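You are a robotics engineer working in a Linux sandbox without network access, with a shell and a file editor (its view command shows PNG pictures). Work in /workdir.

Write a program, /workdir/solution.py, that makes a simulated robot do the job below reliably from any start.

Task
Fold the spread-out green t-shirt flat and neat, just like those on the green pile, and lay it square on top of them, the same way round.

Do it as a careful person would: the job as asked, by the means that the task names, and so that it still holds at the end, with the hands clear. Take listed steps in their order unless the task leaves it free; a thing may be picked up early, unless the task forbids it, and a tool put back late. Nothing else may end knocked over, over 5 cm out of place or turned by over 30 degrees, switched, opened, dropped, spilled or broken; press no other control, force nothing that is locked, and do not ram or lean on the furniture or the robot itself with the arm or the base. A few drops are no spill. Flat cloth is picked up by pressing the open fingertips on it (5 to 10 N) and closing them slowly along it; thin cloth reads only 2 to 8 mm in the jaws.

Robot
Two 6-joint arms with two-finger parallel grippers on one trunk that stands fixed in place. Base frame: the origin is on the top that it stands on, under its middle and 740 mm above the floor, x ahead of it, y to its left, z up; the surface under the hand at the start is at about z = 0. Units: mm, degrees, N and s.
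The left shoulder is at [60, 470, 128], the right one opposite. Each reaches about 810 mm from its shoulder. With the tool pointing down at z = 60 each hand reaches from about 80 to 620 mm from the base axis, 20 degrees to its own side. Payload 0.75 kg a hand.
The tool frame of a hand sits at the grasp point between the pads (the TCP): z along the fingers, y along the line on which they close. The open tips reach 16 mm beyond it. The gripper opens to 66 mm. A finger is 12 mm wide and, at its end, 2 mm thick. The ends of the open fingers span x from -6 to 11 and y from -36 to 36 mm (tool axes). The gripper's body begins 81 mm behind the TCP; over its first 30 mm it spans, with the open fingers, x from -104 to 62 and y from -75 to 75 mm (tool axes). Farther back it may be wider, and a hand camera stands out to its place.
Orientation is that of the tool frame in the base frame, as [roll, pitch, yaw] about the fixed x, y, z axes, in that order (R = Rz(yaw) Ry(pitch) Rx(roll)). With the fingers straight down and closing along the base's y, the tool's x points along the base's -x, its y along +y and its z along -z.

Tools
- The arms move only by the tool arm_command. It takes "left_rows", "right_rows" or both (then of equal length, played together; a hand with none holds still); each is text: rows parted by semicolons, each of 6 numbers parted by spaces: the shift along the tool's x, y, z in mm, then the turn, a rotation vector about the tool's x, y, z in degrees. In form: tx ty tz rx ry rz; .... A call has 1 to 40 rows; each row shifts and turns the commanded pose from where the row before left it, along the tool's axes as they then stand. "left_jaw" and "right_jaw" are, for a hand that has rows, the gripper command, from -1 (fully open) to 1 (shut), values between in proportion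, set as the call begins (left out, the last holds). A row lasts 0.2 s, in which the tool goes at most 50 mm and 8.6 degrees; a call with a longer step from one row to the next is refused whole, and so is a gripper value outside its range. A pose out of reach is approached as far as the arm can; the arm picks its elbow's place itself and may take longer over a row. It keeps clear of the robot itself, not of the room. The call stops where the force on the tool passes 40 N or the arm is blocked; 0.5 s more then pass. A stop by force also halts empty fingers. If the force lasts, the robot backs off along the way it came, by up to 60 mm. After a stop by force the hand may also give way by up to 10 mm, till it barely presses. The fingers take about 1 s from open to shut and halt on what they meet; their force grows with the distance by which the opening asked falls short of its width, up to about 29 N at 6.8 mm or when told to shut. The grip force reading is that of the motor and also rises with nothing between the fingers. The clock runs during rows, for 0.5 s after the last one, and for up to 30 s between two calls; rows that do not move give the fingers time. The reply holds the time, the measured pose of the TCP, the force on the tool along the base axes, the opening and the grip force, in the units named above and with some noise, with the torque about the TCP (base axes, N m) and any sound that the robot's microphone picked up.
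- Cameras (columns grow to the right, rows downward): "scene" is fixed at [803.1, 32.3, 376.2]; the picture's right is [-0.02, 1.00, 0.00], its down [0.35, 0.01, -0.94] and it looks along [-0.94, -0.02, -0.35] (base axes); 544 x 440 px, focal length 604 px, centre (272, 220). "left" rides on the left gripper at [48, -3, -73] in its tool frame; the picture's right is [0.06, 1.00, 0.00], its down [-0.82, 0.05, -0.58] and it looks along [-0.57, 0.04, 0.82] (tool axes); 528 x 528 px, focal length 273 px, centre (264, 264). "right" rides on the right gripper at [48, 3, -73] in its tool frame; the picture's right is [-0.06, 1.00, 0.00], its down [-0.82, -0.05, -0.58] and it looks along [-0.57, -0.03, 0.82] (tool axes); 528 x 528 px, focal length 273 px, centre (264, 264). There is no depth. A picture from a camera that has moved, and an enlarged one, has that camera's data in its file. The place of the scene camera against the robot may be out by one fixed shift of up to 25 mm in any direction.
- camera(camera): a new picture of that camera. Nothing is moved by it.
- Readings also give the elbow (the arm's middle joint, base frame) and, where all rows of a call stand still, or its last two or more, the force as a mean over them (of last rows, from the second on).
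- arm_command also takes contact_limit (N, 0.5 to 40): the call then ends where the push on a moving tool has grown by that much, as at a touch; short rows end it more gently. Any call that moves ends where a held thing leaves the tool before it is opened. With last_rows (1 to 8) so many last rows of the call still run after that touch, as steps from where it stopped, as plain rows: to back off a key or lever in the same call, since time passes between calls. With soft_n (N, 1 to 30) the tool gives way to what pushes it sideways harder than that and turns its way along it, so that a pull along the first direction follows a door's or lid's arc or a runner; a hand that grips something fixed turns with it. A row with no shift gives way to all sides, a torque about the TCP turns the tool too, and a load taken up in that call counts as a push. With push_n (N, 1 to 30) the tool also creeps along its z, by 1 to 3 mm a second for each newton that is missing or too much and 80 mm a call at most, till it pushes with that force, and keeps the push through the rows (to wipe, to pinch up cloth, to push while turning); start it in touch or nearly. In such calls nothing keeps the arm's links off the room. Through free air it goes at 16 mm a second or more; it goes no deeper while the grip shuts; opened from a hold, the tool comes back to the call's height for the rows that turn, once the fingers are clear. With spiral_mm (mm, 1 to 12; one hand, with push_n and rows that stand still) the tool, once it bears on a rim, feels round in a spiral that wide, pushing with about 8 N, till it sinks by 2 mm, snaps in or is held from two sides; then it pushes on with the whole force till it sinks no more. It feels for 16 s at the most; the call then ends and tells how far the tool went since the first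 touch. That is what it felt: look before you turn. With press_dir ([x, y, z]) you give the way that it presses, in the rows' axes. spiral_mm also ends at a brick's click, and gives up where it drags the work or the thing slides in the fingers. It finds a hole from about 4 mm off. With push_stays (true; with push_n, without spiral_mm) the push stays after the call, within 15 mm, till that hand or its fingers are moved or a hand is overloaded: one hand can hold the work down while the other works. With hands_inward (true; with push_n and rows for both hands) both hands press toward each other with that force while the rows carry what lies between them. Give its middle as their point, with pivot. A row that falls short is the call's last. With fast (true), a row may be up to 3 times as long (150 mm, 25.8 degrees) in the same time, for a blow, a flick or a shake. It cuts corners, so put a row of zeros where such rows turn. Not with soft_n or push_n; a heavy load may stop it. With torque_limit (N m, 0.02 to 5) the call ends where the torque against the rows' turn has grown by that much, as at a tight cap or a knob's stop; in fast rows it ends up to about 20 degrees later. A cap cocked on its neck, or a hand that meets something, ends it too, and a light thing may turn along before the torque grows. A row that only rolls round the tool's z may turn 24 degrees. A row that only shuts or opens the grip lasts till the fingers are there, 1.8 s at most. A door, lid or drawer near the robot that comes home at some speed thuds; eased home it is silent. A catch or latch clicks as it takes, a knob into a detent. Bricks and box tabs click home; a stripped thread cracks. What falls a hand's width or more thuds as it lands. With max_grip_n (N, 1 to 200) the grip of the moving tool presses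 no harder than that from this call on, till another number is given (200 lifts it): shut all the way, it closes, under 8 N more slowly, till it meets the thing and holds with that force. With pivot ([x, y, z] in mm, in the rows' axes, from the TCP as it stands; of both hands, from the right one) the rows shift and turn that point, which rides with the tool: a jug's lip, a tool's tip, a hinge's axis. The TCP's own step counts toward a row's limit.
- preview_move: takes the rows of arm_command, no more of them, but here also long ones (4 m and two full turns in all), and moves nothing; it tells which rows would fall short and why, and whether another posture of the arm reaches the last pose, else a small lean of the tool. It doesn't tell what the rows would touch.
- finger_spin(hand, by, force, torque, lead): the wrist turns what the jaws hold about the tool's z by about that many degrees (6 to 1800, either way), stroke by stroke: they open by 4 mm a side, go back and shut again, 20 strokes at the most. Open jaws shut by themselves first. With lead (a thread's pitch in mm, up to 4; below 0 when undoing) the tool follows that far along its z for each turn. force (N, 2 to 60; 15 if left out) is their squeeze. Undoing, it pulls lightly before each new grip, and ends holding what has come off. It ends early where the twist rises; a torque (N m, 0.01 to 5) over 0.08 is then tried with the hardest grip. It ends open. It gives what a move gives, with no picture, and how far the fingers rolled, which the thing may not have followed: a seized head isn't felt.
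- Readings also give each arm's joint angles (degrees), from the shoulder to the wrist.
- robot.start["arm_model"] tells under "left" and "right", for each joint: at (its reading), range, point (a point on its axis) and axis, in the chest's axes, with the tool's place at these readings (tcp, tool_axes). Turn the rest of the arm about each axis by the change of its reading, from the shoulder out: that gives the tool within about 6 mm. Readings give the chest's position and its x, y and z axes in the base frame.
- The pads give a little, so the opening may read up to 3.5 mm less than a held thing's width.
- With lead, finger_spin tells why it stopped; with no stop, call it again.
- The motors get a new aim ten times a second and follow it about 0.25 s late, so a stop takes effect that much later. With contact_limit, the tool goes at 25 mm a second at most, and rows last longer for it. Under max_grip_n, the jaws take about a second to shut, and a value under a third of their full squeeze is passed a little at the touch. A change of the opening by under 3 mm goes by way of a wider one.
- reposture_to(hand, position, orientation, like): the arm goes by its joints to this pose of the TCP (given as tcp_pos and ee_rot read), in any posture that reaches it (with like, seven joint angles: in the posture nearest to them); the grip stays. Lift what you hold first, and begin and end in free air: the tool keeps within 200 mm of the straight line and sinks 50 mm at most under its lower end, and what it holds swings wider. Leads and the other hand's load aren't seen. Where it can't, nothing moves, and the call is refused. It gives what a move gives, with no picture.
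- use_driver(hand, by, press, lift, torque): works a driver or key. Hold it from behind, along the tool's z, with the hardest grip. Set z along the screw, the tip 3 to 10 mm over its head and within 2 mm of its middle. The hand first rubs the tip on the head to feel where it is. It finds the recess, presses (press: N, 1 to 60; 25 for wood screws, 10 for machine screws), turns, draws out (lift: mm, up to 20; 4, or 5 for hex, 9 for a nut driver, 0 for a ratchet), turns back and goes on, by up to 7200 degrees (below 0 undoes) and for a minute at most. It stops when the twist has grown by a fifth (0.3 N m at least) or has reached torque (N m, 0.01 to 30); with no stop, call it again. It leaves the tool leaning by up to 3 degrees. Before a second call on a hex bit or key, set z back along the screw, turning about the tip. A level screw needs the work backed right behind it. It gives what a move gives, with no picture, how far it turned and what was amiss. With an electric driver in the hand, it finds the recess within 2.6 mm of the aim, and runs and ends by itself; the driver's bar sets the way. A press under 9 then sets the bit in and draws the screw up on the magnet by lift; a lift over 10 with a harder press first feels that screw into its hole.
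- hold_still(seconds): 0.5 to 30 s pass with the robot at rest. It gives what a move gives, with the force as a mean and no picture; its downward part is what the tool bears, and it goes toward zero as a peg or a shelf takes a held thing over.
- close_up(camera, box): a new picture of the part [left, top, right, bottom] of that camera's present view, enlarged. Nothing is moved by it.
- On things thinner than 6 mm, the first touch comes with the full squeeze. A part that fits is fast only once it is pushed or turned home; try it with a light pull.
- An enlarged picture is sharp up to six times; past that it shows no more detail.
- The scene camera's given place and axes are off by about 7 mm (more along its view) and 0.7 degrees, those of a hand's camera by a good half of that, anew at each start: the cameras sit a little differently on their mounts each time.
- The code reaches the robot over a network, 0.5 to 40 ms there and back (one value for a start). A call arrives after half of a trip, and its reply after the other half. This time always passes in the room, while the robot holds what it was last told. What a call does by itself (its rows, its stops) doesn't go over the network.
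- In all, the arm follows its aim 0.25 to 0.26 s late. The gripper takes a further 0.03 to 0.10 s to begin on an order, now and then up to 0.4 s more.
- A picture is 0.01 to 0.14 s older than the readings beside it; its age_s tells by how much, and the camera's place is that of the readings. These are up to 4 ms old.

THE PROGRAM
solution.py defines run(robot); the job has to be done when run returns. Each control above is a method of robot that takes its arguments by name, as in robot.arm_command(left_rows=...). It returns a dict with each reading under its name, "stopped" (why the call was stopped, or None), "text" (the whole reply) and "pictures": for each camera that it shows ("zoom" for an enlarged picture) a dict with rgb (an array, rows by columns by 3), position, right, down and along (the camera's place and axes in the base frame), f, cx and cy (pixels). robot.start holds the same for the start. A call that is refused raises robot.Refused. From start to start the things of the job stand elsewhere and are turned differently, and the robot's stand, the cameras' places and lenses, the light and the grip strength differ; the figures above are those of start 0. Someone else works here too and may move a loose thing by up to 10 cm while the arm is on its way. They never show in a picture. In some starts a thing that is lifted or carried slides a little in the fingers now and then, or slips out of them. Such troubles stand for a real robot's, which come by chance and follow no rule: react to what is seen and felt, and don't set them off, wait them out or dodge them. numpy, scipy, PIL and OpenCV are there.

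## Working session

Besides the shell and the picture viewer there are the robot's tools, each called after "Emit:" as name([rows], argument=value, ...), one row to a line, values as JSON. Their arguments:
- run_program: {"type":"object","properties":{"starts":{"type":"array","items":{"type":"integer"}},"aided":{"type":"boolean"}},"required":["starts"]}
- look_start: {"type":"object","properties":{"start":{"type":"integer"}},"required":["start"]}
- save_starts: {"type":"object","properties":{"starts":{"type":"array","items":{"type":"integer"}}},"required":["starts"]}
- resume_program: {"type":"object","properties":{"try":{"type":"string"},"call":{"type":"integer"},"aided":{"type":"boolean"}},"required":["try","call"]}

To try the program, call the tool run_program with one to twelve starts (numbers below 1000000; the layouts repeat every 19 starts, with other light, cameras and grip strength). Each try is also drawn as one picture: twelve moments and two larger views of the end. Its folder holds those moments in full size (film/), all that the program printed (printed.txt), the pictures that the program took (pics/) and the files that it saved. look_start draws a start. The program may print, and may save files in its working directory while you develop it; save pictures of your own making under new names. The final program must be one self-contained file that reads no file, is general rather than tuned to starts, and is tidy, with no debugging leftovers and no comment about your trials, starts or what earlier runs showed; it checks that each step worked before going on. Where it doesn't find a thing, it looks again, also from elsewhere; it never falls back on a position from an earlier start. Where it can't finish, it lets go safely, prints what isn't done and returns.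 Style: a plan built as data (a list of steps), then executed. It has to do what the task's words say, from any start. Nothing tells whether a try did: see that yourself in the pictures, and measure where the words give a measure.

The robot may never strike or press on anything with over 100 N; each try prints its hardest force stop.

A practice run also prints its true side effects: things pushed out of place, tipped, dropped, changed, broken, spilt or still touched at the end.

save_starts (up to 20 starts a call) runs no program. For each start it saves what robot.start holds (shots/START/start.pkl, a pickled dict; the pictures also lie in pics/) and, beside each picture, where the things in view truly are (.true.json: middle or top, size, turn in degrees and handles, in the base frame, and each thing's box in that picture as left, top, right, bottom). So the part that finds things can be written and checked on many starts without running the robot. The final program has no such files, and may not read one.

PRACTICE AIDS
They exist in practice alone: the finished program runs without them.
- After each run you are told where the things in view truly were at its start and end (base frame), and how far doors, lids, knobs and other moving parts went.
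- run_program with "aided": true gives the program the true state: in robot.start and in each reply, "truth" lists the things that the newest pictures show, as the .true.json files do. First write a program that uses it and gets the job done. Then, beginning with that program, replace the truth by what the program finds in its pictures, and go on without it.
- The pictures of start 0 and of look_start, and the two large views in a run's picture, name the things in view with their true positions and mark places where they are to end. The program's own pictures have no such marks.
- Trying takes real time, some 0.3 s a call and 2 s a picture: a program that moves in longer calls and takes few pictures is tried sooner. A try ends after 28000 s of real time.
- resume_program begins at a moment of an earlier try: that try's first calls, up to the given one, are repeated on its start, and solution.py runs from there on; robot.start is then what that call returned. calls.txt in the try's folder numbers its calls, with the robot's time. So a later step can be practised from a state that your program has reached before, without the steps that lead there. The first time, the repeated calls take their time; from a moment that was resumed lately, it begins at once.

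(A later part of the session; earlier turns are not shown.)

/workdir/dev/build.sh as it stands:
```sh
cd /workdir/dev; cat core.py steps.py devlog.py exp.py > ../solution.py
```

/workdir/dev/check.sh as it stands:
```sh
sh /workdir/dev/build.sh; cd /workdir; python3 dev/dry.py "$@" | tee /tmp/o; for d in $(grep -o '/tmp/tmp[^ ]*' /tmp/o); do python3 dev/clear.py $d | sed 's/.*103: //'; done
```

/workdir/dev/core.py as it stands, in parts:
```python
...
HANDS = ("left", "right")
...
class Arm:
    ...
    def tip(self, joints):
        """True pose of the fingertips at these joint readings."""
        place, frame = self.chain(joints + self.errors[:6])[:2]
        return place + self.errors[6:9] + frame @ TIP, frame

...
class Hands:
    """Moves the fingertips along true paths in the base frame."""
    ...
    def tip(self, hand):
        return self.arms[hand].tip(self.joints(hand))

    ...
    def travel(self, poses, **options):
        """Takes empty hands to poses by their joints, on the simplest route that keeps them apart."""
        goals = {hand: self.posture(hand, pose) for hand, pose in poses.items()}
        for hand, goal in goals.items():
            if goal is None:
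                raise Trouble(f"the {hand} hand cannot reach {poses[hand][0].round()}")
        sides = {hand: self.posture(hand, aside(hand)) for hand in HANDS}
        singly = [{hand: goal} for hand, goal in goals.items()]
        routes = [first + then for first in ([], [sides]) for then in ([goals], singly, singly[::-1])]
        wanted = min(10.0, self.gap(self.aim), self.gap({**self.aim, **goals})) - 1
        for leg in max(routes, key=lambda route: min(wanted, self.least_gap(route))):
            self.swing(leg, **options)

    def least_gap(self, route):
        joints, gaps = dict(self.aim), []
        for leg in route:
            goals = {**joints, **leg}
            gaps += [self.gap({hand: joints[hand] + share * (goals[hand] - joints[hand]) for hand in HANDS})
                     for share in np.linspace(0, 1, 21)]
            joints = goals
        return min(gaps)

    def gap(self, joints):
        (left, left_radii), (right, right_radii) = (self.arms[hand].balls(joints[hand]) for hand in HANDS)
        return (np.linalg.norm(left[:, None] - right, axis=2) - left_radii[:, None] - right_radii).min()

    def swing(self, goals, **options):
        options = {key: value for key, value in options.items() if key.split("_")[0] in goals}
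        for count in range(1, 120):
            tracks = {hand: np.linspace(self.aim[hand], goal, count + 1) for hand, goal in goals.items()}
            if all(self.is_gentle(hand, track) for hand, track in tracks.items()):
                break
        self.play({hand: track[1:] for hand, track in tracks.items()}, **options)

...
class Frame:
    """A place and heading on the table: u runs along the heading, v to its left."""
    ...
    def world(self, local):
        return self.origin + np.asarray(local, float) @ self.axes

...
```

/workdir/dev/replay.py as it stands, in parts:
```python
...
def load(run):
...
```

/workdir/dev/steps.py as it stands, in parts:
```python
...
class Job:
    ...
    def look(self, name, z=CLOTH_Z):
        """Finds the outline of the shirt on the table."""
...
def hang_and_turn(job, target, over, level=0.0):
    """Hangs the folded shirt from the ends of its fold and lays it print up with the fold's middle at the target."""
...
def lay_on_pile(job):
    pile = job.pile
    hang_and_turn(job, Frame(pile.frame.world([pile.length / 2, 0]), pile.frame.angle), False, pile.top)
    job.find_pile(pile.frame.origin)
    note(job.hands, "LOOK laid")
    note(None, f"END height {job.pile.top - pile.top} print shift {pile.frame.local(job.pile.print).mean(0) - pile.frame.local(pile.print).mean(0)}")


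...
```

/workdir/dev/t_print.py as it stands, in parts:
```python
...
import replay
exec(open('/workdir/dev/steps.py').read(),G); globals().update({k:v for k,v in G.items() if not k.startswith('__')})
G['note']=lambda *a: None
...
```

```bash
cd /workdir && cat dev/dry.py dev/stat.py dev/looks.py dev/see.py; sh dev/check.sh 0 3 9 4
```

```text
"""dry.py STARTS : ideal arms and drawn pictures; the cloth jumps to its next ideal state after each step."""
import sys,os,pickle,json,numpy as np,tempfile,inspect,cv2
src=open('/workdir/solution.py').read()
def dry(start):
    d=tempfile.mkdtemp(suffix=f'_start{start}'); os.chdir(d); G={}; exec(src,G)
    S=pickle.load(open(f'/workdir/shots/{start}/start.pkl','rb'))
    th=json.load(open(f'/workdir/shots/{start}/pics/000_scene.true.json'))['things']
    sh=[t for t in th if 'own_corners' in t][0]; pile=max([t for t in th if 'size' in t],key=lambda t:t['centre'][2])
    Fr=G['Frame']; c=np.array(sh['own_corners'])[:,:2]; o=(c[0]+c[1])/2
    f0=Fr(o,G['heading'](np.array(sh['neck'][:2])-o)); tee=G['whole'](G['TEE']*448); pc=np.array(pile['centre'][:2])
    def shape(k,job):
        if k==0: return f0.world(tee)
        p=tee*[-1,1]+[448,0]
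        if k>=2: p[:,1]=np.minimum(p[:,1],95)
        if k>=3: p[:,1]=np.maximum(p[:,1],-95)
        if k>=4: p[:,0]=np.minimum(p[:,0],224)
        if k==5: return Fr((258,45-224),90).world(p)
        return Fr((68,min(0,pc[1]-95-70-166)),0).world(p) if k<5 else None
    st=dict(k=0); lg=G['let_go']
    def let_go(*a,**k): lg(*a,**k); st['k']+=1
    G['let_go']=let_go; sp=G['slide_pile']; st['pc']=pc
    def slide_pile(job,goal): st['pc']=goal.origin; sp(job,goal)
    G['slide_pile']=slide_pile
    Rot=G['Rotation']; mount={}
    for h in G['HANDS']:
        P=S['pictures'][h]; R=Rot.from_euler('xyz',S[h+'_ee_rot'],degrees=True).as_matrix()
        mount[h]=(R.T@(P['position']-np.array(S[h+'_tcp_pos'])),R.T@np.c_[P['right'],P['down'],P['along']],P)
    class R:
        Refused=RuntimeError; start=S; last=S
        def __getattr__(s,name):
            def call(**kw):
                H=G['SPY'].hands
                if name=='camera':
                    if kw['camera']=='scene': return S
                    h=kw['camera']; p,Rm=H.arms[h].chain(H.joints(h))[:2]; pos=p+Rm@mount[h][0]; ax=Rm@mount[h][1]; P=dict(mount[h][2])
                    u,v=np.meshgrid(np.arange(528)+.5,np.arange(528)+.5); rays=np.dstack([(u-P['cx'])/P['f'],(v-P['cy'])/P['f'],np.ones_like(u)])@ax.T
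                    def plane(z): return pos[:2]+rays[...,:2]*((z-pos[2])/np.minimum(rays[...,2:],-1e-3))
                    im=np.full((528,528,3),(150,140,110),np.uint8); poly=shape(st['k'],None)
                    if poly is not None:
                        m=cv2.fillPoly(np.zeros((2400,2400),np.uint8),[np.int32((poly+600)*16*1.5)],1,shift=4); q=np.float32(np.clip((plane(3)+600)*1.5,-5,3000))
                        im[cv2.remap(m,q[...,0],q[...,1],cv2.INTER_NEAREST)>0]=(40,110,60)
                    top=62 if st['k']<6 else 90
                    for z in np.linspace(0,top,8):
                        q=plane(z)-st['pc']; im[(abs(q[...,0])<114)&(abs(q[...,1])<94)]=(40,110,60)
                    im[(np.hypot(q[...,0]-15,q[...,1])<25)|((abs(q[...,0]-60)<6)&(abs(q[...,1])<50))]=(200,200,190)
                    P.update(rgb=im,position=pos,right=ax[:,0],down=ax[:,1],along=ax[:,2]); return dict(pictures={h:P})
                r=dict(s.last); r['stopped']=None
                for h in ('left','right'):
                    if h+'_rows' in kw:
                        rows=np.array([[float(v) for v in x.split()] for x in kw[h+'_rows'].split(';')])
                        assert np.linalg.norm(rows[:,:3],axis=1).max()<50 and np.linalg.norm(rows[:,3:],axis=1).max()<8.6,rows
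                    p,Rm=H.arms[h].chain(H.aim[h])[:2]; r[h+'_tcp_pos']=list(p); r[h+'_ee_rot']=Rot.from_matrix(Rm).as_euler('xyz',degrees=True)
                    r[h+'_joint angles']=np.insert(H.aim[h],2,0); r[h+'_contact_force']=[0,0,10]; r[h+'_width']=2.0
                r['t']=round(r['t']+0.5+0.2*len(rows),1); r['text']=''; s.last=r; return r
            return call
    G['run'](R()); N=open('notes.txt').read().strip().split('\n'); print(start,d,N[-1][:110],flush=True)
for a in sys.argv[1:]: dry(int(a))
import sys,re,glob
for d in sorted(glob.glob(f'/workdir/runs/{sys.argv[1]}_start*'),key=lambda d:int(d.split('start')[1].split('_')[0])):
    N=open(d+'/notes.txt').read(); f=lambda p: re.findall(p,N)
    print('==',d.split('start')[1],f(r'T \{(.*)\}')[0].replace("'",''),'| tops',*f(r'TRUE top (\d+)'),'| size',*f(r'face down.*size \[(.*?)\]'),'|',*f(r'END (.*)'),*f(r'TROUBLE (.*?) t='))
    for k in sys.argv[2:]:
        for x in f(r'\] ('+k+r'.*)'): print('    ',x[:170].replace(', ',' '))
"""looks.py OUT run... : one row for each run with a picture of each look."""
import sys; sys.path.insert(0,'/workdir/dev')
from ortho import *
import re,json,glob
out=sys.argv[1]; names=sys.argv[2].split(','); rows=[]
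BOX={'flipped':(3,(30,560,-290,290),2.0),'stretched':(3,(30,560,-290,290),2.0),'side0':(8,(30,560,-290,200),2.0),'side1':(8,(30,530,-140,140),1.5),'bundle':(18,(30,340,-140,140),1.1),'turned':(22,(110,390,-220,100),1.1),'lined':(22,(190,520,-60,250),1.1),'end':(85,(230,520,375,645),0.9)}
for run in sys.argv[3:]:
    H,V,L=cached(run); notes=open(f'/workdir/runs/{run}/notes.txt').read(); ims=[]
    for name in names:
        if name=='hang':
            f=f'/workdir/runs/{run}/hang.png'
            ims.append(cv2.resize(cv2.imread(f)[:330,100:430,::-1],(290,290)) if os.path.exists(f) else np.zeros((10,290,3),np.uint8)); continue
        m=re.findall(r'\[(\d+)\][^\n]*LOOK '+name.rstrip('2')+' ',notes); z,box,cell=BOX[name.rstrip('2')]
        if not m: ims.append(np.zeros((10,int(np.ceil((box[3]-box[2])/cell)),3),np.uint8)); continue
        vs=[v for v in V if v.n<=int(m[-1])]
        if name=='end2': im=cv2.resize(vs[-1].rgb[150:400,140:390],(300,300))
        elif name=='end':
            c=json.load(open(glob.glob(f'/workdir/shots/{int(run.split("start")[1])%19}/pics/000_scene.true.json')[0]))['things'][1]['centre']
            im=ortho(vs[-2],z,(c[0]-145,c[0]+145,c[1]-135,c[1]+135),cell); cv2.rectangle(im,(int((135-94.5)/cell),int((145-114.5)/cell)),(int((135+94.5)/cell),int((145+114.5)/cell)),(255,0,0),1)
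        else: im=merged(vs[-4:],z,box,cell)
        ims.append(label(im,run[4:]+' '+name))
    h=max(i.shape[0] for i in ims); rows.append(np.hstack([np.pad(i,((0,h-i.shape[0]),(0,0),(0,0))) for i in ims]))
w=rows[0].shape[1]; sheet(rows,max(1,1700//w) if len(rows)>1 else 1,f'/workdir/pics/{out}.png'); print('ok')
"""see.py run : the run's own shots and its views (from a call on) in one sheet."""
import sys; sys.path.insert(0,'/workdir/dev')
from ortho import *
import glob
os.path.exists('/workdir/pics/t.png') and os.remove('/workdir/pics/t.png')
run=sys.argv[1]; H,V,L=cached(run); ims=[]
for a in sys.argv[2:]:
    if a.startswith('s'):
        im=cv2.imread(f'/workdir/runs/{run}/s_{a[1:]}.png')[...,::-1]; ims.append(label(cv2.resize(np.uint8(255*(im[:,(im.shape[1]-im.shape[0])//2:][:,:im.shape[0]]/255.)**0.8),(420,420)),a))
    elif a.startswith('z'):
        v=V[int(a[1:])]; ims.append(label(cv2.resize(np.uint8(255*(v.rgb[130:400,130:400]/255.)**0.7),(420,420),interpolation=cv2.INTER_CUBIC),f'{v.n} {v.arm.hand}'))
    else:
        v=V[int(a)] if int(a)<0 else [v for v in V if v.n>=int(a)][0]; ims.append(label(cv2.resize(np.uint8(255*(v.rgb/255.)**0.8),(420,420)),f'{v.n} {v.arm.hand}'))
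sheet(ims,min(4,len(ims)),'/workdir/pics/t.png'); print('ok')
0 /tmp/tmpavldo936_start0 [177] LOOK end t=280.8
3 /tmp/tmpqbwaclx9_start3 [177] LOOK end t=284.2
9 /tmp/tmp37d2f59__start9 [177] LOOK end t=277.4
4 /tmp/tmpgy07cqpi_start4 [177] LOOK end t=283.8
pole 120 arms 13; 121: pole 54 arms 27; 122: pole 54 arms 58; 123: pole 53 arms 50; 124: pole 64 arms 26; 125: pole 76 arms 40; 148: pole 73 arms -18; 151: pole 72 arms 42; 152: pole 69 arms 45; 153: pole 69 arms 48; 154: pole 69 arms 48; 155: pole 69 arms 48; 156: pole 69 arms 48; 157: pole 54 arms 46; 158: pole 59 arms 44
pole 123 arms 14; 111: pole 116 arms 49; 121: pole 55 arms 27; 122: pole 55 arms 56; 123: pole 54 arms 49; 124: pole 64 arms 25; 125: pole 76 arms 39; 148: pole 71 arms -2; 151: pole 69 arms 46; 152: pole 67 arms 49; 153: pole 67 arms 51; 154: pole 67 arms 51; 155: pole 67 arms 51; 156: pole 67 arms 51; 157: pole 51 arms 50; 158: pole 53 arms 49
pole 112 arms 13; 111: pole 118 arms 44; 114: pole 207 arms 49; 121: pole 56 arms 24; 122: pole 56 arms 53; 123: pole 55 arms 46; 124: pole 66 arms 22; 125: pole 77 arms 39; 148: pole 76 arms -18; 151: pole 75 arms 41; 152: pole 72 arms 45; 153: pole 72 arms 47; 154: pole 72 arms 47; 155: pole 72 arms 47; 156: pole 72 arms 47; 157: pole 57 arms 46; 158: pole 62 arms 44
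pole 123 arms 17; 111: pole 116 arms 46; 114: pole 208 arms 48; 115: pole 208 arms 50; 121: pole 56 arms 23; 122: pole 56 arms 52; 123: pole 55 arms 45; 124: pole 66 arms 21; 125: pole 77 arms 40; 148: pole 76 arms -18; 151: pole 75 arms 41; 152: pole 72 arms 44; 153: pole 72 arms 47; 154: pole 72 arms 47; 155: pole 72 arms 47; 156: pole 72 arms 47; 157: pole 57 arms 46; 158: pole 62 arms 44
```

```bash
cd /workdir && cat dev/replay.py; cat > /tmp/q.py <<'E'
import sys; sys.path.insert(0,'/workdir/dev')
from replay import *
L=pickle.load(open(sys.argv[1]+'/log.pkl','rb'))
class R: start=L['start']
H=Hands(R())
for i in range(int(sys.argv[2]),int(sys.argv[3])):
    name,kw,rep,am=L['log'][i-1]
    if name!='arm_command': continue
    s=f"{i} gap {H.gap(am):.0f} "
    for h in HANDS:
        p,Rm=H.arms[h].tip(am[h]); s+=f"| {h} {'*' if h+'_rows' in kw else ' '} {p.round()} q {am[h].round()} "
    print(s)
E
python3 /tmp/q.py /tmp/tmpavldo936_start0 105 178
```

```text
"""Loads a logged run and gives Hands/Views from it."""
import pickle,numpy as np,cv2
G={}
exec(open('/workdir/dev/core.py').read(),G)
globals().update({k:v for k,v in G.items() if not k.startswith('__')})
np.set_printoptions(linewidth=200, suppress=True, precision=1)
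def load(run):
    L=pickle.load(open(f'/workdir/runs/{run}/log.pkl','rb'))
    class R: start=L['start']
    r=R(); H=Hands(r); views=[]
    for i,(name,kw,rep,aim) in enumerate(L['log']):
        if name=='camera':
            if kw['camera']=='scene': continue
            r.camera=lambda camera,rep=rep: rep
            v=View(H,kw['camera']); v.n=i+1; views.append(v)
        elif 'left_joint angles' in rep: H.reading=rep
    return H,views,L
107 gap 131 | left * [230. 165. 350.] q [  81.   -7.   78.  -33.  101. -103.] | right * [ 230. -166.  350.] q [  81.   -7.   78.  -33.  101. -103.] 
110 gap 177 | left * [282.  76.  82.] q [ 58.  15.  95.   6.  61. 145.] | right   [ 230. -166.  350.] q [  81.   -7.   78.  -33.  101. -103.] 
111 gap 2 | left   [282.  76.  82.] q [ 58.  15.  95.   6.  61. 145.] | right * [281. -75.  82.] q [ 55.  11. 104.  17.  48. -44.] 
114 gap 2 | left * [282.  76.  38.] q [ 58.  19.  99.   7.  53. 144.] | right * [281. -75.  38.] q [ 55.  15. 108.  19.  40. -48.] 
115 gap 6 | left * [282.  78.  21.] q [ 58.  20. 101.   7.  50. 144.] | right * [281. -78.  21.] q [ 55.  16. 110.  21.  37. -50.] 
116 gap 6 | left * [282.  78.  21.] q [ 58.  20. 101.   7.  50. 144.] | right   [281. -78.  21.] q [ 55.  16. 110.  21.  37. -50.] 
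117 gap 6 | left * [282.  78.  21.] q [ 58.  20. 101.   7.  50. 144.] | right   [281. -78.  21.] q [ 55.  16. 110.  21.  37. -50.] 
118 gap 6 | left   [282.  78.  21.] q [ 58.  20. 101.   7.  50. 144.] | right * [281. -78.  21.] q [ 55.  16. 110.  21.  37. -50.] 
119 gap 6 | left   [282.  78.  21.] q [ 58.  20. 101.   7.  50. 144.] | right * [281. -78.  21.] q [ 55.  16. 110.  21.  37. -50.] 
120 gap 12 | left * [201.  81. 251.] q [ 68.   4.  79.   4.  88. 158.] | right * [201. -81. 250.] q [ 66.  -3.  89.   9.  74. -26.] 
121 gap 10 | left * [338.  30.  26.] q [50. 35. 77. 19. 64. 43.] | right * [178.  30.  26.] q [ 86.  48.  55. -23.  91.  88.] 
122 gap 10 | left * [338.  30.  26.] q [50. 35. 77. 19. 64. 43.] | right * [178.  30.  26.] q [ 86.  48.  55. -23.  91.  88.] 
123 gap -1 | left * [338.  50. 106.] q [50. 27. 73. 14. 76. 47.] | right * [178.  50. 106.] q [ 85.  44.  45. -19.  97.  83.] 
124 gap 72 | left * [400. 166. 350.] q [  54.    7.   61.  -26.   91. -126.] | right   [178.  50. 106.] q [ 85.  44.  45. -19.  97.  83.] 
125 gap 131 | left   [400. 166. 350.] q [  54.    7.   61.  -26.   91. -126.] | right * [ 400. -166.  350.] q [  54.    7.   61.  -26.   91. -126.] 
128 gap 131 | left * [230. 165. 350.] q [  81.   -7.   78.  -33.  101. -103.] | right * [ 230. -166.  350.] q [  81.   -7.   78.  -33.  101. -103.] 
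131 gap 305 | left * [374. 194. 190.] q [ 41.  11.  80.   0.  89. 131.] | right * [ 340. -321.  280.] q [ 28.  -6.  84.  -0. 102. -52.] 
133 gap 458 | left * [374. 299. 370.] q [  8.  -4.  71.  36. 104. 110.] | right   [ 340. -321.  280.] q [ 28.  -6.  84.  -0. 102. -52.] 
135 gap 504 | left * [374. 519. 370.] q [ 14.  -3.  70. -38. 116. -93.] | right   [ 340. -321.  280.] q [ 28.  -6.  84.  -0. 102. -52.] 
137 gap 664 | left * [376. 545. 130.] q [ -28.    4.  106.   23.   85. -124.] | right   [ 340. -321.  280.] q [ 28.  -6.  84.  -0. 102. -52.] 
138 gap 672 | left * [376. 540.  30.] q [ -28.   12.  116.   26.   68. -132.] | right   [ 340. -321.  280.] q [ 28.  -6.  84.  -0. 102. -52.] 
139 gap 674 | left * [376. 535.  10.] q [ -27.   15.  117.   26.   64. -133.] | right   [ 340. -321.  280.] q [ 28.  -6.  84.  -0. 102. -52.] 
140 gap 462 | left * [376. 291.  10.] q [  15.   10.  124.   38.   46. -103.] | right   [ 340. -321.  280.] q [ 28.  -6.  84.  -0. 102. -52.] 
141 gap 457 | left * [376. 331. 150.] q [  8.  -5. 112.  28.  72. -92.] | right   [ 340. -321.  280.] q [ 28.  -6.  84.  -0. 102. -52.] 
142 gap 459 | left * [374. 405. 190.] q [ 12.  -7. 102.  -0.  85. -78.] | right * [ 340. -321.  280.] q [ 28.  -6.  84.  -0. 102. -52.] 
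144 gap 292 | left * [374. 300. 270.] q [ 43.  15.  67. -29. 120. -57.] | right   [ 340. -321.  280.] q [ 28.  -6.  84.  -0. 102. -52.] 
146 gap 243 | left * [374.  80. 370.] q [ 40.  18.  41.  26.  95. 138.] | right   [ 340. -321.  280.] q [ 28.  -6.  84.  -0. 102. -52.] 
148 gap -7 | left * [185.  38.  82.] q [ 84.  19.  92. -24.  68.  93.] | right * [331.  37.  82.] q [58. 45. 45.  9. 84. 58.] 
151 gap -6 | left * [185.  35.  38.] q [ 84.  23.  95. -25.  62.  96.] | right * [331.  34.  38.] q [58. 50. 45.  9. 83. 57.] 
152 gap -2 | left * [182.  35.  21.] q [ 84.  25.  96. -26.  60.  97.] | right * [332.  34.  21.] q [58. 52. 45.  9. 83. 57.] 
153 gap -2 | left * [182.  35.  21.] q [ 84.  25.  96. -26.  60.  97.] | right   [332.  34.  21.] q [58. 52. 45.  9. 83. 57.] 
154 gap -2 | left * [182.  35.  21.] q [ 84.  25.  96. -26.  60.  97.] | right   [332.  34.  21.] q [58. 52. 45.  9. 83. 57.] 
155 gap -2 | left   [182.  35.  21.] q [ 84.  25.  96. -26.  60.  97.] | right * [332.  34.  21.] q [58. 52. 45.  9. 83. 57.] 
156 gap -2 | left   [182.  35.  21.] q [ 84.  25.  96. -26.  60.  97.] | right * [332.  34.  21.] q [58. 52. 45.  9. 83. 57.] 
157 gap 10 | left * [179. -45. 254.] q [ 86.  28.  45. -23.  94.  82.] | right * [335. -46. 253.] q [53. 26. 45.  9. 99. 55.] 
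158 gap 78 | left * [477. 267.  88.] q [ 15.  29.  76.  25.  85. -80.] | right * [476. 110.  88.] q [ 48.  51.  46.  31.  43. 123.] 
159 gap 78 | left * [477. 267.  88.] q [ 15.  29.  76.  25.  85. -80.] | right * [476. 110.  88.] q [ 48.  51.  46.  31.  43. 123.] 
160 gap 81 | left * [497. 267. 168.] q [ 16.  30.  57.  20.  99. -72.] | right * [496. 110. 168.] q [ 48.  45.  47.  29.  37. 123.] 
161 gap 459 | left * [375. 405. 190.] q [ 12.  -7. 102.  -0.  85. -78.] | right * [ 340. -321.  280.] q [ 28.  -6.  84.  -0. 102. -52.] 
163 gap 292 | left * [375. 300. 270.] q [ 43.  15.  67. -29. 120. -57.] | right   [ 340. -321.  280.] q [ 28.  -6.  84.  -0. 102. -52.] 
165 gap 242 | left * [375.  80. 370.] q [ 40.  19.  41.  26.  96. 138.] | right   [ 340. -321.  280.] q [ 28.  -6.  84.  -0. 102. -52.] 
167 gap 144 | left * [375.  51. 130.] q [ 59.  40.  47. -16.  98. 148.] | right   [ 340. -321.  280.] q [ 28.  -6.  84.  -0. 102. -52.] 
168 gap 170 | left * [375.  56.  30.] q [ 59.  51.  47. -15.  97. 149.] | right   [ 340. -321.  280.] q [ 28.  -6.  84.  -0. 102. -52.] 
169 gap 183 | left * [375.  61.  10.] q [ 58.  53.  47. -15.  96. 149.] | right   [ 340. -321.  280.] q [ 28.  -6.  84.  -0. 102. -52.] 
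170 gap 380 | left * [372. 306.  10.] q [ 40.  22. 106. -22.  72. 139.] | right   [ 340. -321.  280.] q [ 28.  -6.  84.  -0. 102. -52.] 
171 gap 300 | left * [372. 266. 150.] q [ 44.  15.  86. -20.  98. 134.] | right   [ 340. -321.  280.] q [ 28.  -6.  84.  -0. 102. -52.] 
172 gap 306 | left * [374. 194. 190.] q [ 41.  11.  80.   0.  89. 131.] | right * [ 340. -321.  280.] q [ 28.  -6.  84.  -0. 102. -52.] 
174 gap 459 | left * [374. 299. 370.] q [  8.  -4.  71.  36. 104. 110.] | right   [ 340. -321.  280.] q [ 28.  -6.  84.  -0. 102. -52.] 
176 gap 505 | left * [374. 519. 370.] q [ 14.  -3.  70. -38. 116. -93.] | right   [ 340. -321.  280.] q [ 28.  -6.  84.  -0. 102. -52.] 
```

```bash
cd /workdir && python3 - <<'E'
import re
p='dev/core.py'; s=open(p).read()
s=s.replace('''        wanted = min(10.0, self.gap(self.aim), self.gap({**self.aim, **goals})) - 1
        for leg in max(routes, key=lambda route: min(wanted, self.least_gap(route))):
            self.swing(leg, **options)

    def least_gap(self, route):
        joints, gaps = dict(self.aim), []
        for leg in route:
            goals = {**joints, **leg}
            gaps += [self.gap({hand: joints[hand] + share * (goals[hand] - joints[hand]) for hand in HANDS})
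                     for share in np.linspace(0, 1, 21)]
            joints = goals
        return min(gaps)
''','''        for leg in min(routes, key=lambda route: self.crowding(route) + 3 * len(route)):
            self.swing(leg, **options)

    def crowding(self, route):
        """How much closer than they should the arms come to each other along a route."""
        joints, gaps = dict(self.aim), []
        for leg in route:
            goals = {**joints, **leg}
            gaps += [self.gap({hand: joints[hand] + share * (goals[hand] - joints[hand]) for hand in HANDS})
                     for share in np.linspace(0, 1, 21)[1:-1]]
            joints = goals
        return (np.maximum(10.0 - np.array(gaps), 0.0) ** 2).sum()
''')
open(p,'w').write(s)
p='dev/steps.py'; s=open(p).read()
s=s.replace('''    pile = job.pile
    hang_and_turn(job, Frame(pile.frame.world([pile.length / 2''','''    pile = job.pile
    job.look("ready", 14.0)
    hang_and_turn(job, Frame(pile.frame.world([pile.length / 2''')
open(p,'w').write(s)
E
sed -i 's/| sed .s\/.\*103: \/\/.;/| tr ";" "\\n" | awk "\\$NF<25 || \\$3<50" | tr "\\n" ";"; echo;/' dev/check.sh; cat dev/check.sh; sh dev/check.sh 0 3 9 4
```

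```text
sh /workdir/dev/build.sh; cd /workdir; python3 dev/dry.py "$@" | tee /tmp/o; for d in $(grep -o '/tmp/tmp[^ ]*' /tmp/o); do python3 dev/clear.py $d | tr ";" "\n" | awk "\$NF<25 || \$3<50" | tr "\n" ";"; echo; done
0 /tmp/tmpjjotn5q9_start0 [185] LOOK end t=290.8
3 /tmp/tmpvknnxqwh_start3 [185] LOOK end t=294.4
9 /tmp/tmpipju81gg_start9 [185] LOOK end t=287.4
4 /tmp/tmpc_j2s0i0_start4 [185] LOOK end t=293.6
 58: pole 47 arms 89; 79: pole 47 arms 90; 90: pole 362 arms 10; 93: pole 371 arms 11; 94: pole 372 arms 15; 95: pole 372 arms 18; 96: pole 372 arms 18; 97: pole 372 arms 18; 98: pole 372 arms 18; 99: pole 322 arms 14; 100: pole 89 arms 6; 101: pole 89 arms 7; 102: pole 81 arms 7; 103: pole 120 arms 13;
 58: pole 47 arms 88; 79: pole 47 arms 90; 90: pole 362 arms 11; 93: pole 371 arms 11; 94: pole 371 arms 16; 95: pole 372 arms 19; 96: pole 372 arms 19; 97: pole 372 arms 19; 98: pole 372 arms 19; 99: pole 324 arms 15; 100: pole 91 arms 7; 101: pole 91 arms 8; 102: pole 83 arms 8; 103: pole 123 arms 14;
 79: pole 43 arms 96; 90: pole 362 arms 11; 93: pole 364 arms 11; 94: pole 365 arms 16; 95: pole 365 arms 19; 96: pole 365 arms 19; 97: pole 365 arms 19; 98: pole 365 arms 19; 99: pole 316 arms 15; 100: pole 85 arms 7; 101: pole 85 arms 8; 102: pole 79 arms 8; 103: pole 112 arms 13; 121: pole 56 arms 24; 124: pole 66 arms 22;
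 58: pole 47 arms 90; 79: pole 47 arms 90; 90: pole 362 arms 14; 93: pole 372 arms 15; 94: pole 373 arms 19; 95: pole 373 arms 22; 96: pole 373 arms 22; 97: pole 373 arms 22; 98: pole 373 arms 22; 99: pole 325 arms 18; 100: pole 91 arms 10; 101: pole 91 arms 11; 102: pole 83 arms 11; 103: pole 123 arms 17; 121: pole 56 arms 23; 124: pole 66 arms 21;
```

Emit:
resume_program(try="018_start0", call=109, aided=true)

```text
start 0: the program ran to its end; ended at 304 s after 76 calls; force stops 0; side effects: none; picture: runs/028_start0/film.png
truly, at the start (base frame, mm): green t-shirt middle [319.0, 12.0, 2.0], its own corners (two of the hem, then the upper outer ends) [[81.0, 170.0, 2.0], [94.0, -163.0, 2.0], [443.0, -235.0, 3.0], [424.0, 269.0, 3.0]], the middle of its top edge [522.0, 20.0, 2.0], 100% lying open; folded green t-shirt middle [374.0, 409.0, 52.0], turned 90.0 degrees; folded green t-shirt middle [368.0, 415.0, 31.0], turned 91.0 degrees; folded green t-shirt middle [365.0, 411.0, 10.0], turned 89.0 degrees
truly, at the end (base frame, mm): green t-shirt middle [377.0, 408.0, 76.0], its own corners (two of the hem, then the upper outer ends) [[276.0, 348.0, 64.0], [306.0, 471.0, 67.0], [329.0, 384.0, 75.0], [315.0, 404.0, 74.0]], the middle of its top edge [262.0, 412.0, 64.0], 30% lying open; folded green t-shirt middle [371.0, 407.0, 52.0], turned 87.0 degrees; folded green t-shirt middle [367.0, 413.0, 31.0], turned 88.0 degrees; folded green t-shirt middle [365.0, 412.0, 10.0], turned 87.0 degrees
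```

```bash
cd /workdir && cut -c1-330 runs/028_start0/notes.txt; python3 dev/looks.py t turned,ready,end,end2 028_start0 2>&1 | tail -3
```

```text
[109] T {} 
[109] STEP 5 
[112] sighted left n 297 miss 1.4 shift -0.3 
[113] sighted right n 389 miss 2.7 shift -1.7 
[115] hover t=165.0 | l [280.4 80.5 20.7] aim [278.2 77.1 25. ] Fz 4.1 w 55.7 | r [284. -69.7 18.8] aim [291.1 -70. 25. ] Fz 3.7 w 55.9 
[116] pressed t=166.7 | l [279.6 79.4 8.7] aim [278.2 77.1 25. ] Fz 9.6 w 55.7 | r [284. -70.2 17.3] aim [291.1 -70. 25. ] Fz 2.8 w 55.9 
[117] shut t=168.6 | l [278.1 78.2 8.6] aim [278.2 77.1 25. ] Fz 9.3 w 7.2 | r [283.9 -70.5 16.9] aim [291.1 -70. 25. ] Fz 2.7 w 55.9 
[118] pressed t=170.3 | l [278.1 78.1 8.6] aim [278.2 77.1 8.6] Fz 10.0 w 7.0 | r [285. -68.4 9.8] aim [291.1 -70. 25. ] Fz 11.5 w 56.2 
[119] shut t=172.0 | l [278.1 78.1 8.6] aim [278.2 77.1 8.6] Fz 9.0 w 7.0 | r [281.7 -66.6 9.7] aim [291.1 -70. 25. ] Fz 9.3 w 6.7 
[121] down t=181.5 | l [329.8 30.2 14.3] aim [333.3 30. 26. ] Fz 3.1 w 6.2 | r [178.2 25.1 18.7] aim [182.7 30. 26. ] Fz 0.9 w 6.0 
[130] LOOK turned t=196.3 TRUE top 37 mid [250, -44, 15] neck [248, -151, 2] own [[369, -117, 8], [182, -122, 8], [281, -73, 6], [243, -103, 15]] corners [[343, 42, 28], [155, 46, 26], [166, -149, 10], [362, -141, 20]] 
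[130] STEP 6 
[136] pile [383.1 408.4] 0.9 220 183 57.0 
[139] beside t=216.3 | l [382.4 533.3 10.2] aim [381.3 529.7 13.7] Fz 3.8 w 66.0 
[140] pushed t=221.3 | l [377.6 293.2 7.7] aim [381.7 286.3 13.7] Fz 3.8 w 66.0 
[147] pile [375.9 197. ] 2.6 221 183 56.0 
[147] STEP 7 
[153] LOOK ready t=240.8 TRUE top 37 mid [250, -44, 15] neck [248, -151, 2] own [[369, -117, 8], [182, -122, 8], [281, -73, 6], [243, -103, 15]] corners [[343, 42, 28], [155, 46, 26], [166, -149, 10], [362, -141, 20]] 
[157] sighted left n 402 miss 1.1 shift -2.4 
[158] sighted right n 371 miss 2.9 shift -4.6 
[160] hover t=252.0 | l [179. 42.9 18.7] aim [176.9 34.9 23.7] Fz 2.3 w 55.9 | r [320.9 42.7 14.9] aim [331.7 43.8 25. ] Fz -0.3 w 55.9 
[161] pressed t=253.7 | l [179.9 38.9 9.6] aim [176.9 34.9 23.7] Fz 10.9 w 55.4 | r [321. 42.9 15.1] aim [331.7 43.8 25. ] Fz 0.0 w 55.9 
[162] shut t=255.4 | l [179.8 36.2 9.7] aim [176.9 34.9 23.7] Fz 9.6 w 6.2 | r [321.1 43. 15.1] aim [331.7 43.8 25. ] Fz 0.1 w 55.9 
[163] pressed t=257.1 | l [179.6 36.2 9.7] aim [176.9 34.9 9.7] Fz 9.5 w 6.2 | r [322.4 45.2 11. ] aim [331.7 43.8 25. ] Fz 8.8 w 56.4 
[164] shut t=259.0 | l [179.7 36.2 9.7] aim [176.9 34.9 9.7] Fz 10.1 w 6.2 | r [324.2 45.3 8.1] aim [331.7 43.8 25. ] Fz 12.5 w 6.2 
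[166] down t=268.7 | l [461.7 275. 74.8] aim [468. 276.6 82. ] Fz 2.5 w 6.0 | r [450. 136.3 78. ] aim [474.7 126. 82. ] Fz 5.5 w 6.0 
[174] pile [371.8 196.3] 2.1 220 190 96.0 
[174] LOOK laid t=284.2 TRUE top 101 mid [374, 199, 76] neck [260, 194, 64] own [[278, 131, 64], [299, 256, 67], [328, 171, 75], [312, 190, 74]] corners [[465, 106, 73], [472, 292, 75], [261, 283, 61], [288, 84, 53]] 
[174] END height 40.0 print shift [-25. 6.] 
[174] STEP 8 
[177] beside t=289.1 | l [377.1 76.6 12.3] aim [376.4 71.6 18.8] Fz 3.5 w 66.0 
[178] pushed t=293.9 | l [382.5 310.8 6.2] aim [384.7 308.6 18.8] Fz -2.7 w 66.0 
[185] pile [376.7 405.4] -1.5 220 189 96.0 
[185] LOOK end t=304.1 TRUE top 101 mid [377, 408, 76] neck [262, 412, 64] own [[276, 348, 64], [306, 471, 67], [329, 384, 75], [315, 404, 74]] corners [[460, 308, 73], [483, 493, 75], [271, 500, 61], [286, 301, 52]] 
    m=re.findall(r'\[(\d+)\][^\n]*LOOK '+name.rstrip('2')+' ',notes); z,box,cell=BOX[name.rstrip('2')]
                                                                                 ~~~^^^^^^^^^^^^^^^^^^
KeyError: 'ready'
```

View /workdir/runs/028_start0/film.png

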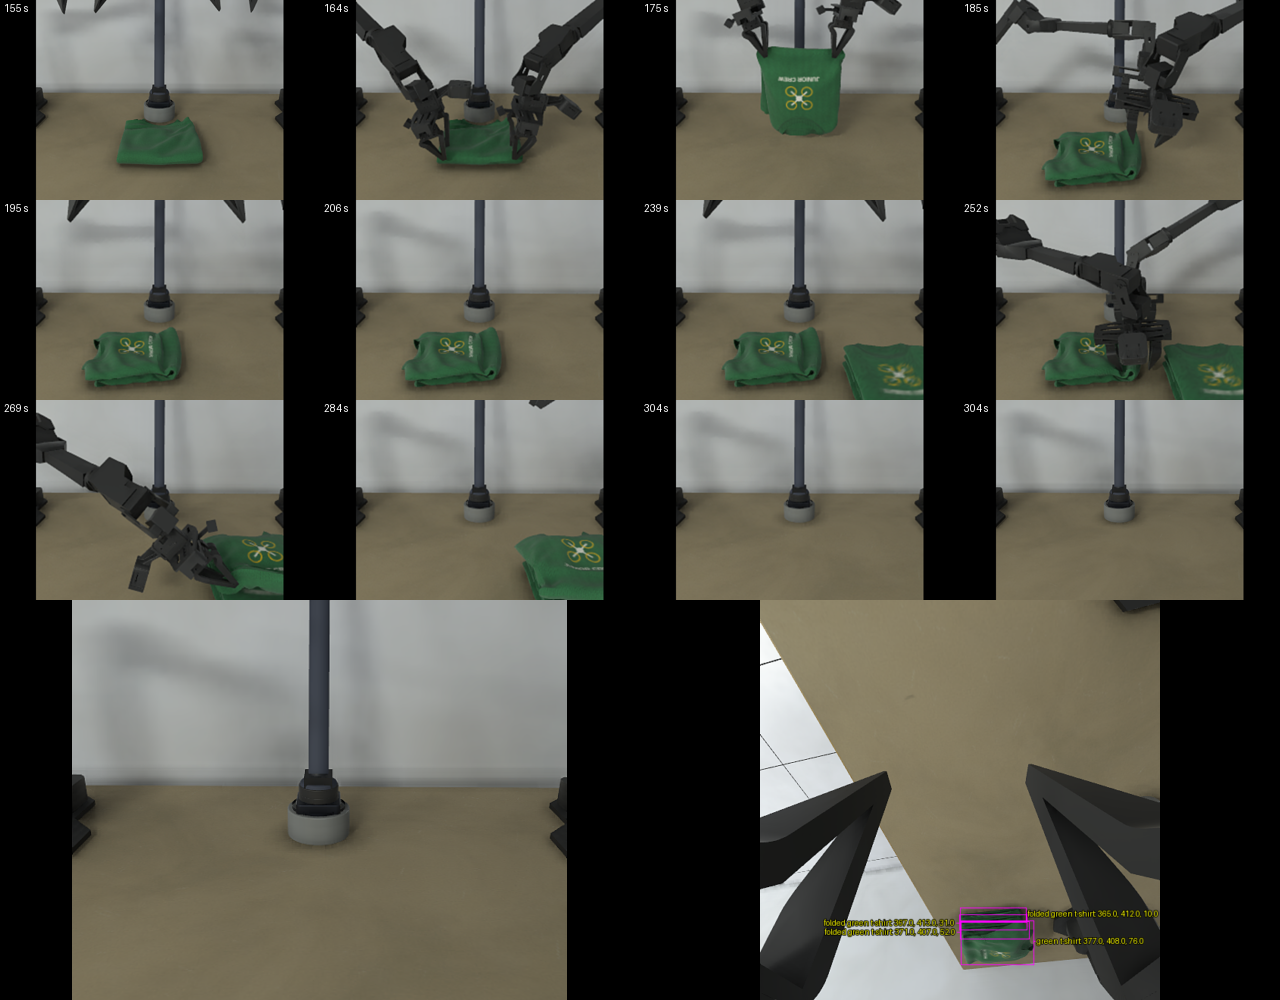

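```bash
cd /workdir && sed -i "s/'lined':(22,(190,520,-60,250),1.1)/'ready':(22,(110,390,-220,100),1.1)/" dev/looks.py && python3 dev/see.py 028_start0 -6 -5 -4 -3 z-2 z-1 z-5 z-4
```

```text
ok
```

View /workdir/pics/t.png

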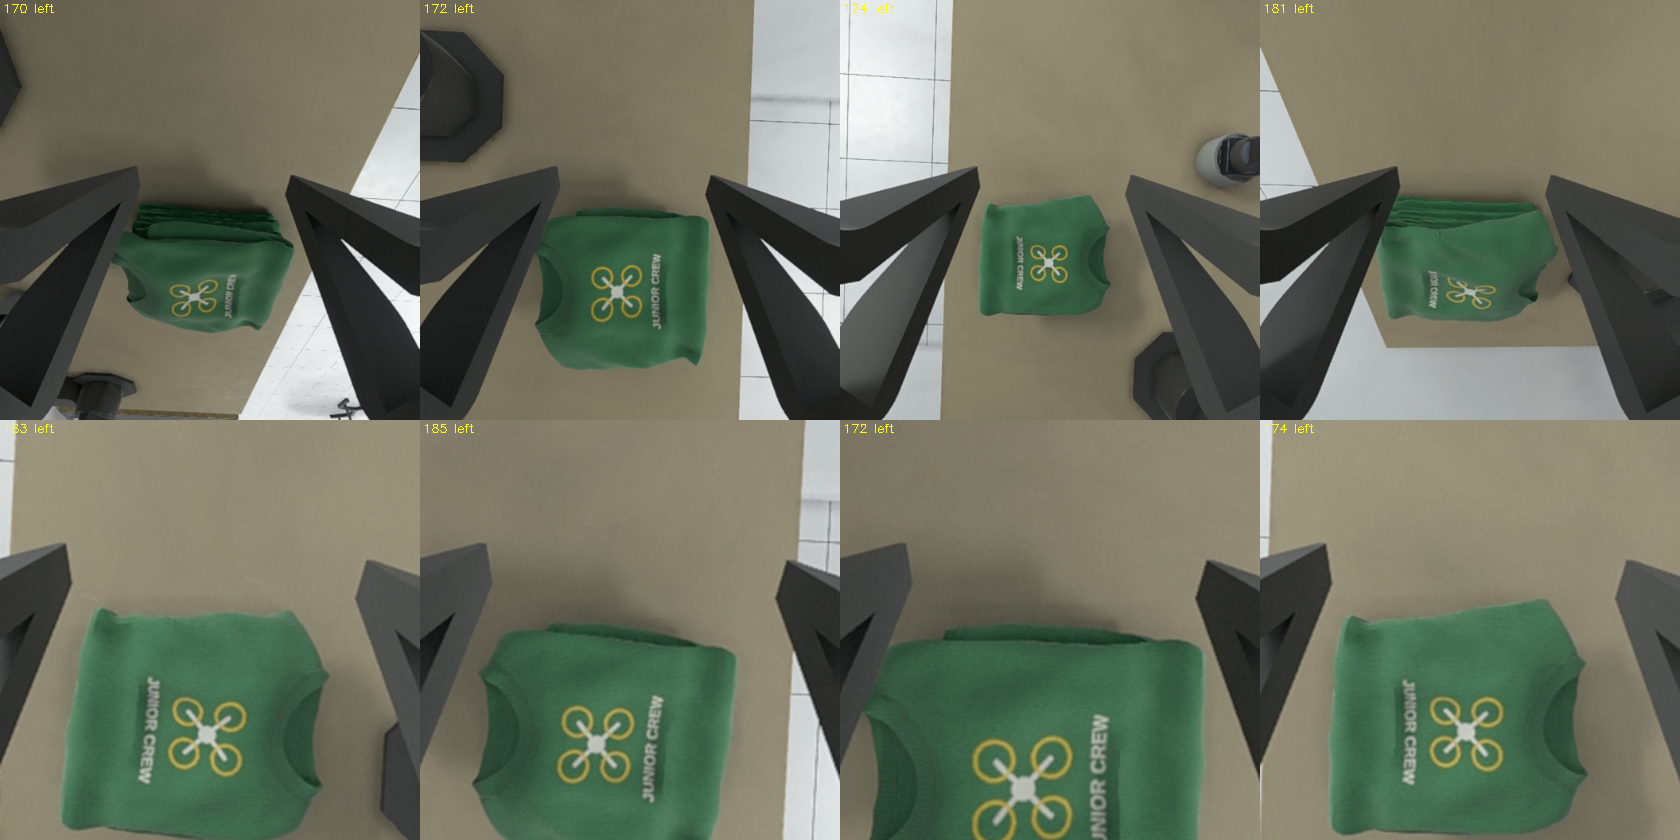

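```bash
cd /workdir && head -3 runs/028_start0/calls.txt | cut -c1-150; tail -2 runs/028_start0/calls.txt | cut -c1-150; python3 - <<'E'
import pickle
L=pickle.load(open('/workdir/runs/028_start0/log.pkl','rb'))
for t in L['log'][-1][2]['truth']: print(t)
E
cat dev/ortho.py
```

```text
1 4.5 s arm_command
2 4.5 s camera
3 4.5 s camera
184 304.1 s arm_command
185 304.1 s camera
{'name': 'green t-shirt', 'centre': [377.0, 408.0, 76.0], 'corners': [[460.0, 308.0, 73.0], [483.0, 493.0, 75.0], [271.0, 500.0, 61.0], [286.0, 301.0, 52.0]], 'top_z': 101.0, 'own_corners': [[276.0, 348.0, 64.0], [306.0, 471.0, 67.0], [329.0, 384.0, 75.0], [315.0, 404.0, 74.0]], 'lies_open': 0.3, 'neck': [262.0, 412.0, 64.0]}
{'name': 'folded green t-shirt', 'centre': [371.0, 407.0, 52.0], 'size': [189.0, 229.0, 21.0], 'yaw': 87.0, 'tilt': 0, 'foot_top_z': [42.0, 62.0]}
{'name': 'folded green t-shirt', 'centre': [367.0, 413.0, 31.0], 'size': [189.0, 229.0, 21.0], 'yaw': 88.0, 'tilt': 0, 'foot_top_z': [18.0, 43.0]}
{'name': 'folded green t-shirt', 'centre': [365.0, 412.0, 10.0], 'size': [189.0, 229.0, 21.0], 'yaw': 87.0, 'tilt': 0, 'foot_top_z': [-2.0, 22.0]}
"""ortho.py OUT COLS run:call:z[:x0,x1,y0,y1] ... : one view (the first at or after that call) laid on a plane."""
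import sys; sys.path.insert(0,'/workdir/dev')
from replay import *
import os
def cached(run):
    H,V,L=load(run); f=f'/workdir/runs/{run}/cal.pkl'
    if 'errors' in L:
        for h,e in L['errors'].items(): H.arms[h].errors=e
        return H,V,L
    if not os.path.exists(f):
        calibrate(H.arms,V[:12]); pickle.dump({h:H.arms[h].errors for h in HANDS},open(f,'wb'))
    for h,e in pickle.load(open(f,'rb')).items(): H.arms[h].errors=e
    return H,V,L
def ortho(v,z,box,cell):
    x0,x1,y0,y1=box; X,Y=np.meshgrid(np.arange(x1,x0,-cell),np.arange(y1,y0,-cell),indexing='ij')
    return v.sample(v.rgb,np.dstack([X,Y,np.full(X.shape,float(z))]))
def sheet(ims,cols,out):
    h=max(i.shape[0] for i in ims); w=max(i.shape[1] for i in ims)
    W=np.zeros((h*((len(ims)+cols-1)//cols),w*cols,3),np.uint8)
    for k,i in enumerate(ims): W[k//cols*h:k//cols*h+i.shape[0],k%cols*w:k%cols*w+i.shape[1]]=i
    cv2.imwrite(out,W[...,::-1])
def label(im,t):
    im=np.ascontiguousarray(im); cv2.putText(im,t,(3,12),0,0.4,(255,255,0),1); return im
def merged(vs,z,box,cell):
    x0,x1,y0,y1=box; X,Y=np.meshgrid(np.arange(x1,x0,-cell),np.arange(y1,y0,-cell),indexing='ij'); P=np.dstack([X,Y,np.full(X.shape,float(z))])
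    best=np.zeros(X.shape); out=np.zeros(X.shape+(3,),np.uint8); ref=None
    for v in vs:
        o=P-v.camera()[0]; w=o[...,2]**2/(o*o).sum(-1)*(1.001-(v.sample(v.hidden,P,1)>0))*(1.25 if v.arm.hand=='left' and y1<150 else 1)
        im=np.clip(v.sample(v.rgb,P)*(np.array([55,125,75])/np.median(v.rgb[v.cloth],0)),0,255); out[w>best]=im[w>best]; best=np.maximum(w,best)
    return out
```

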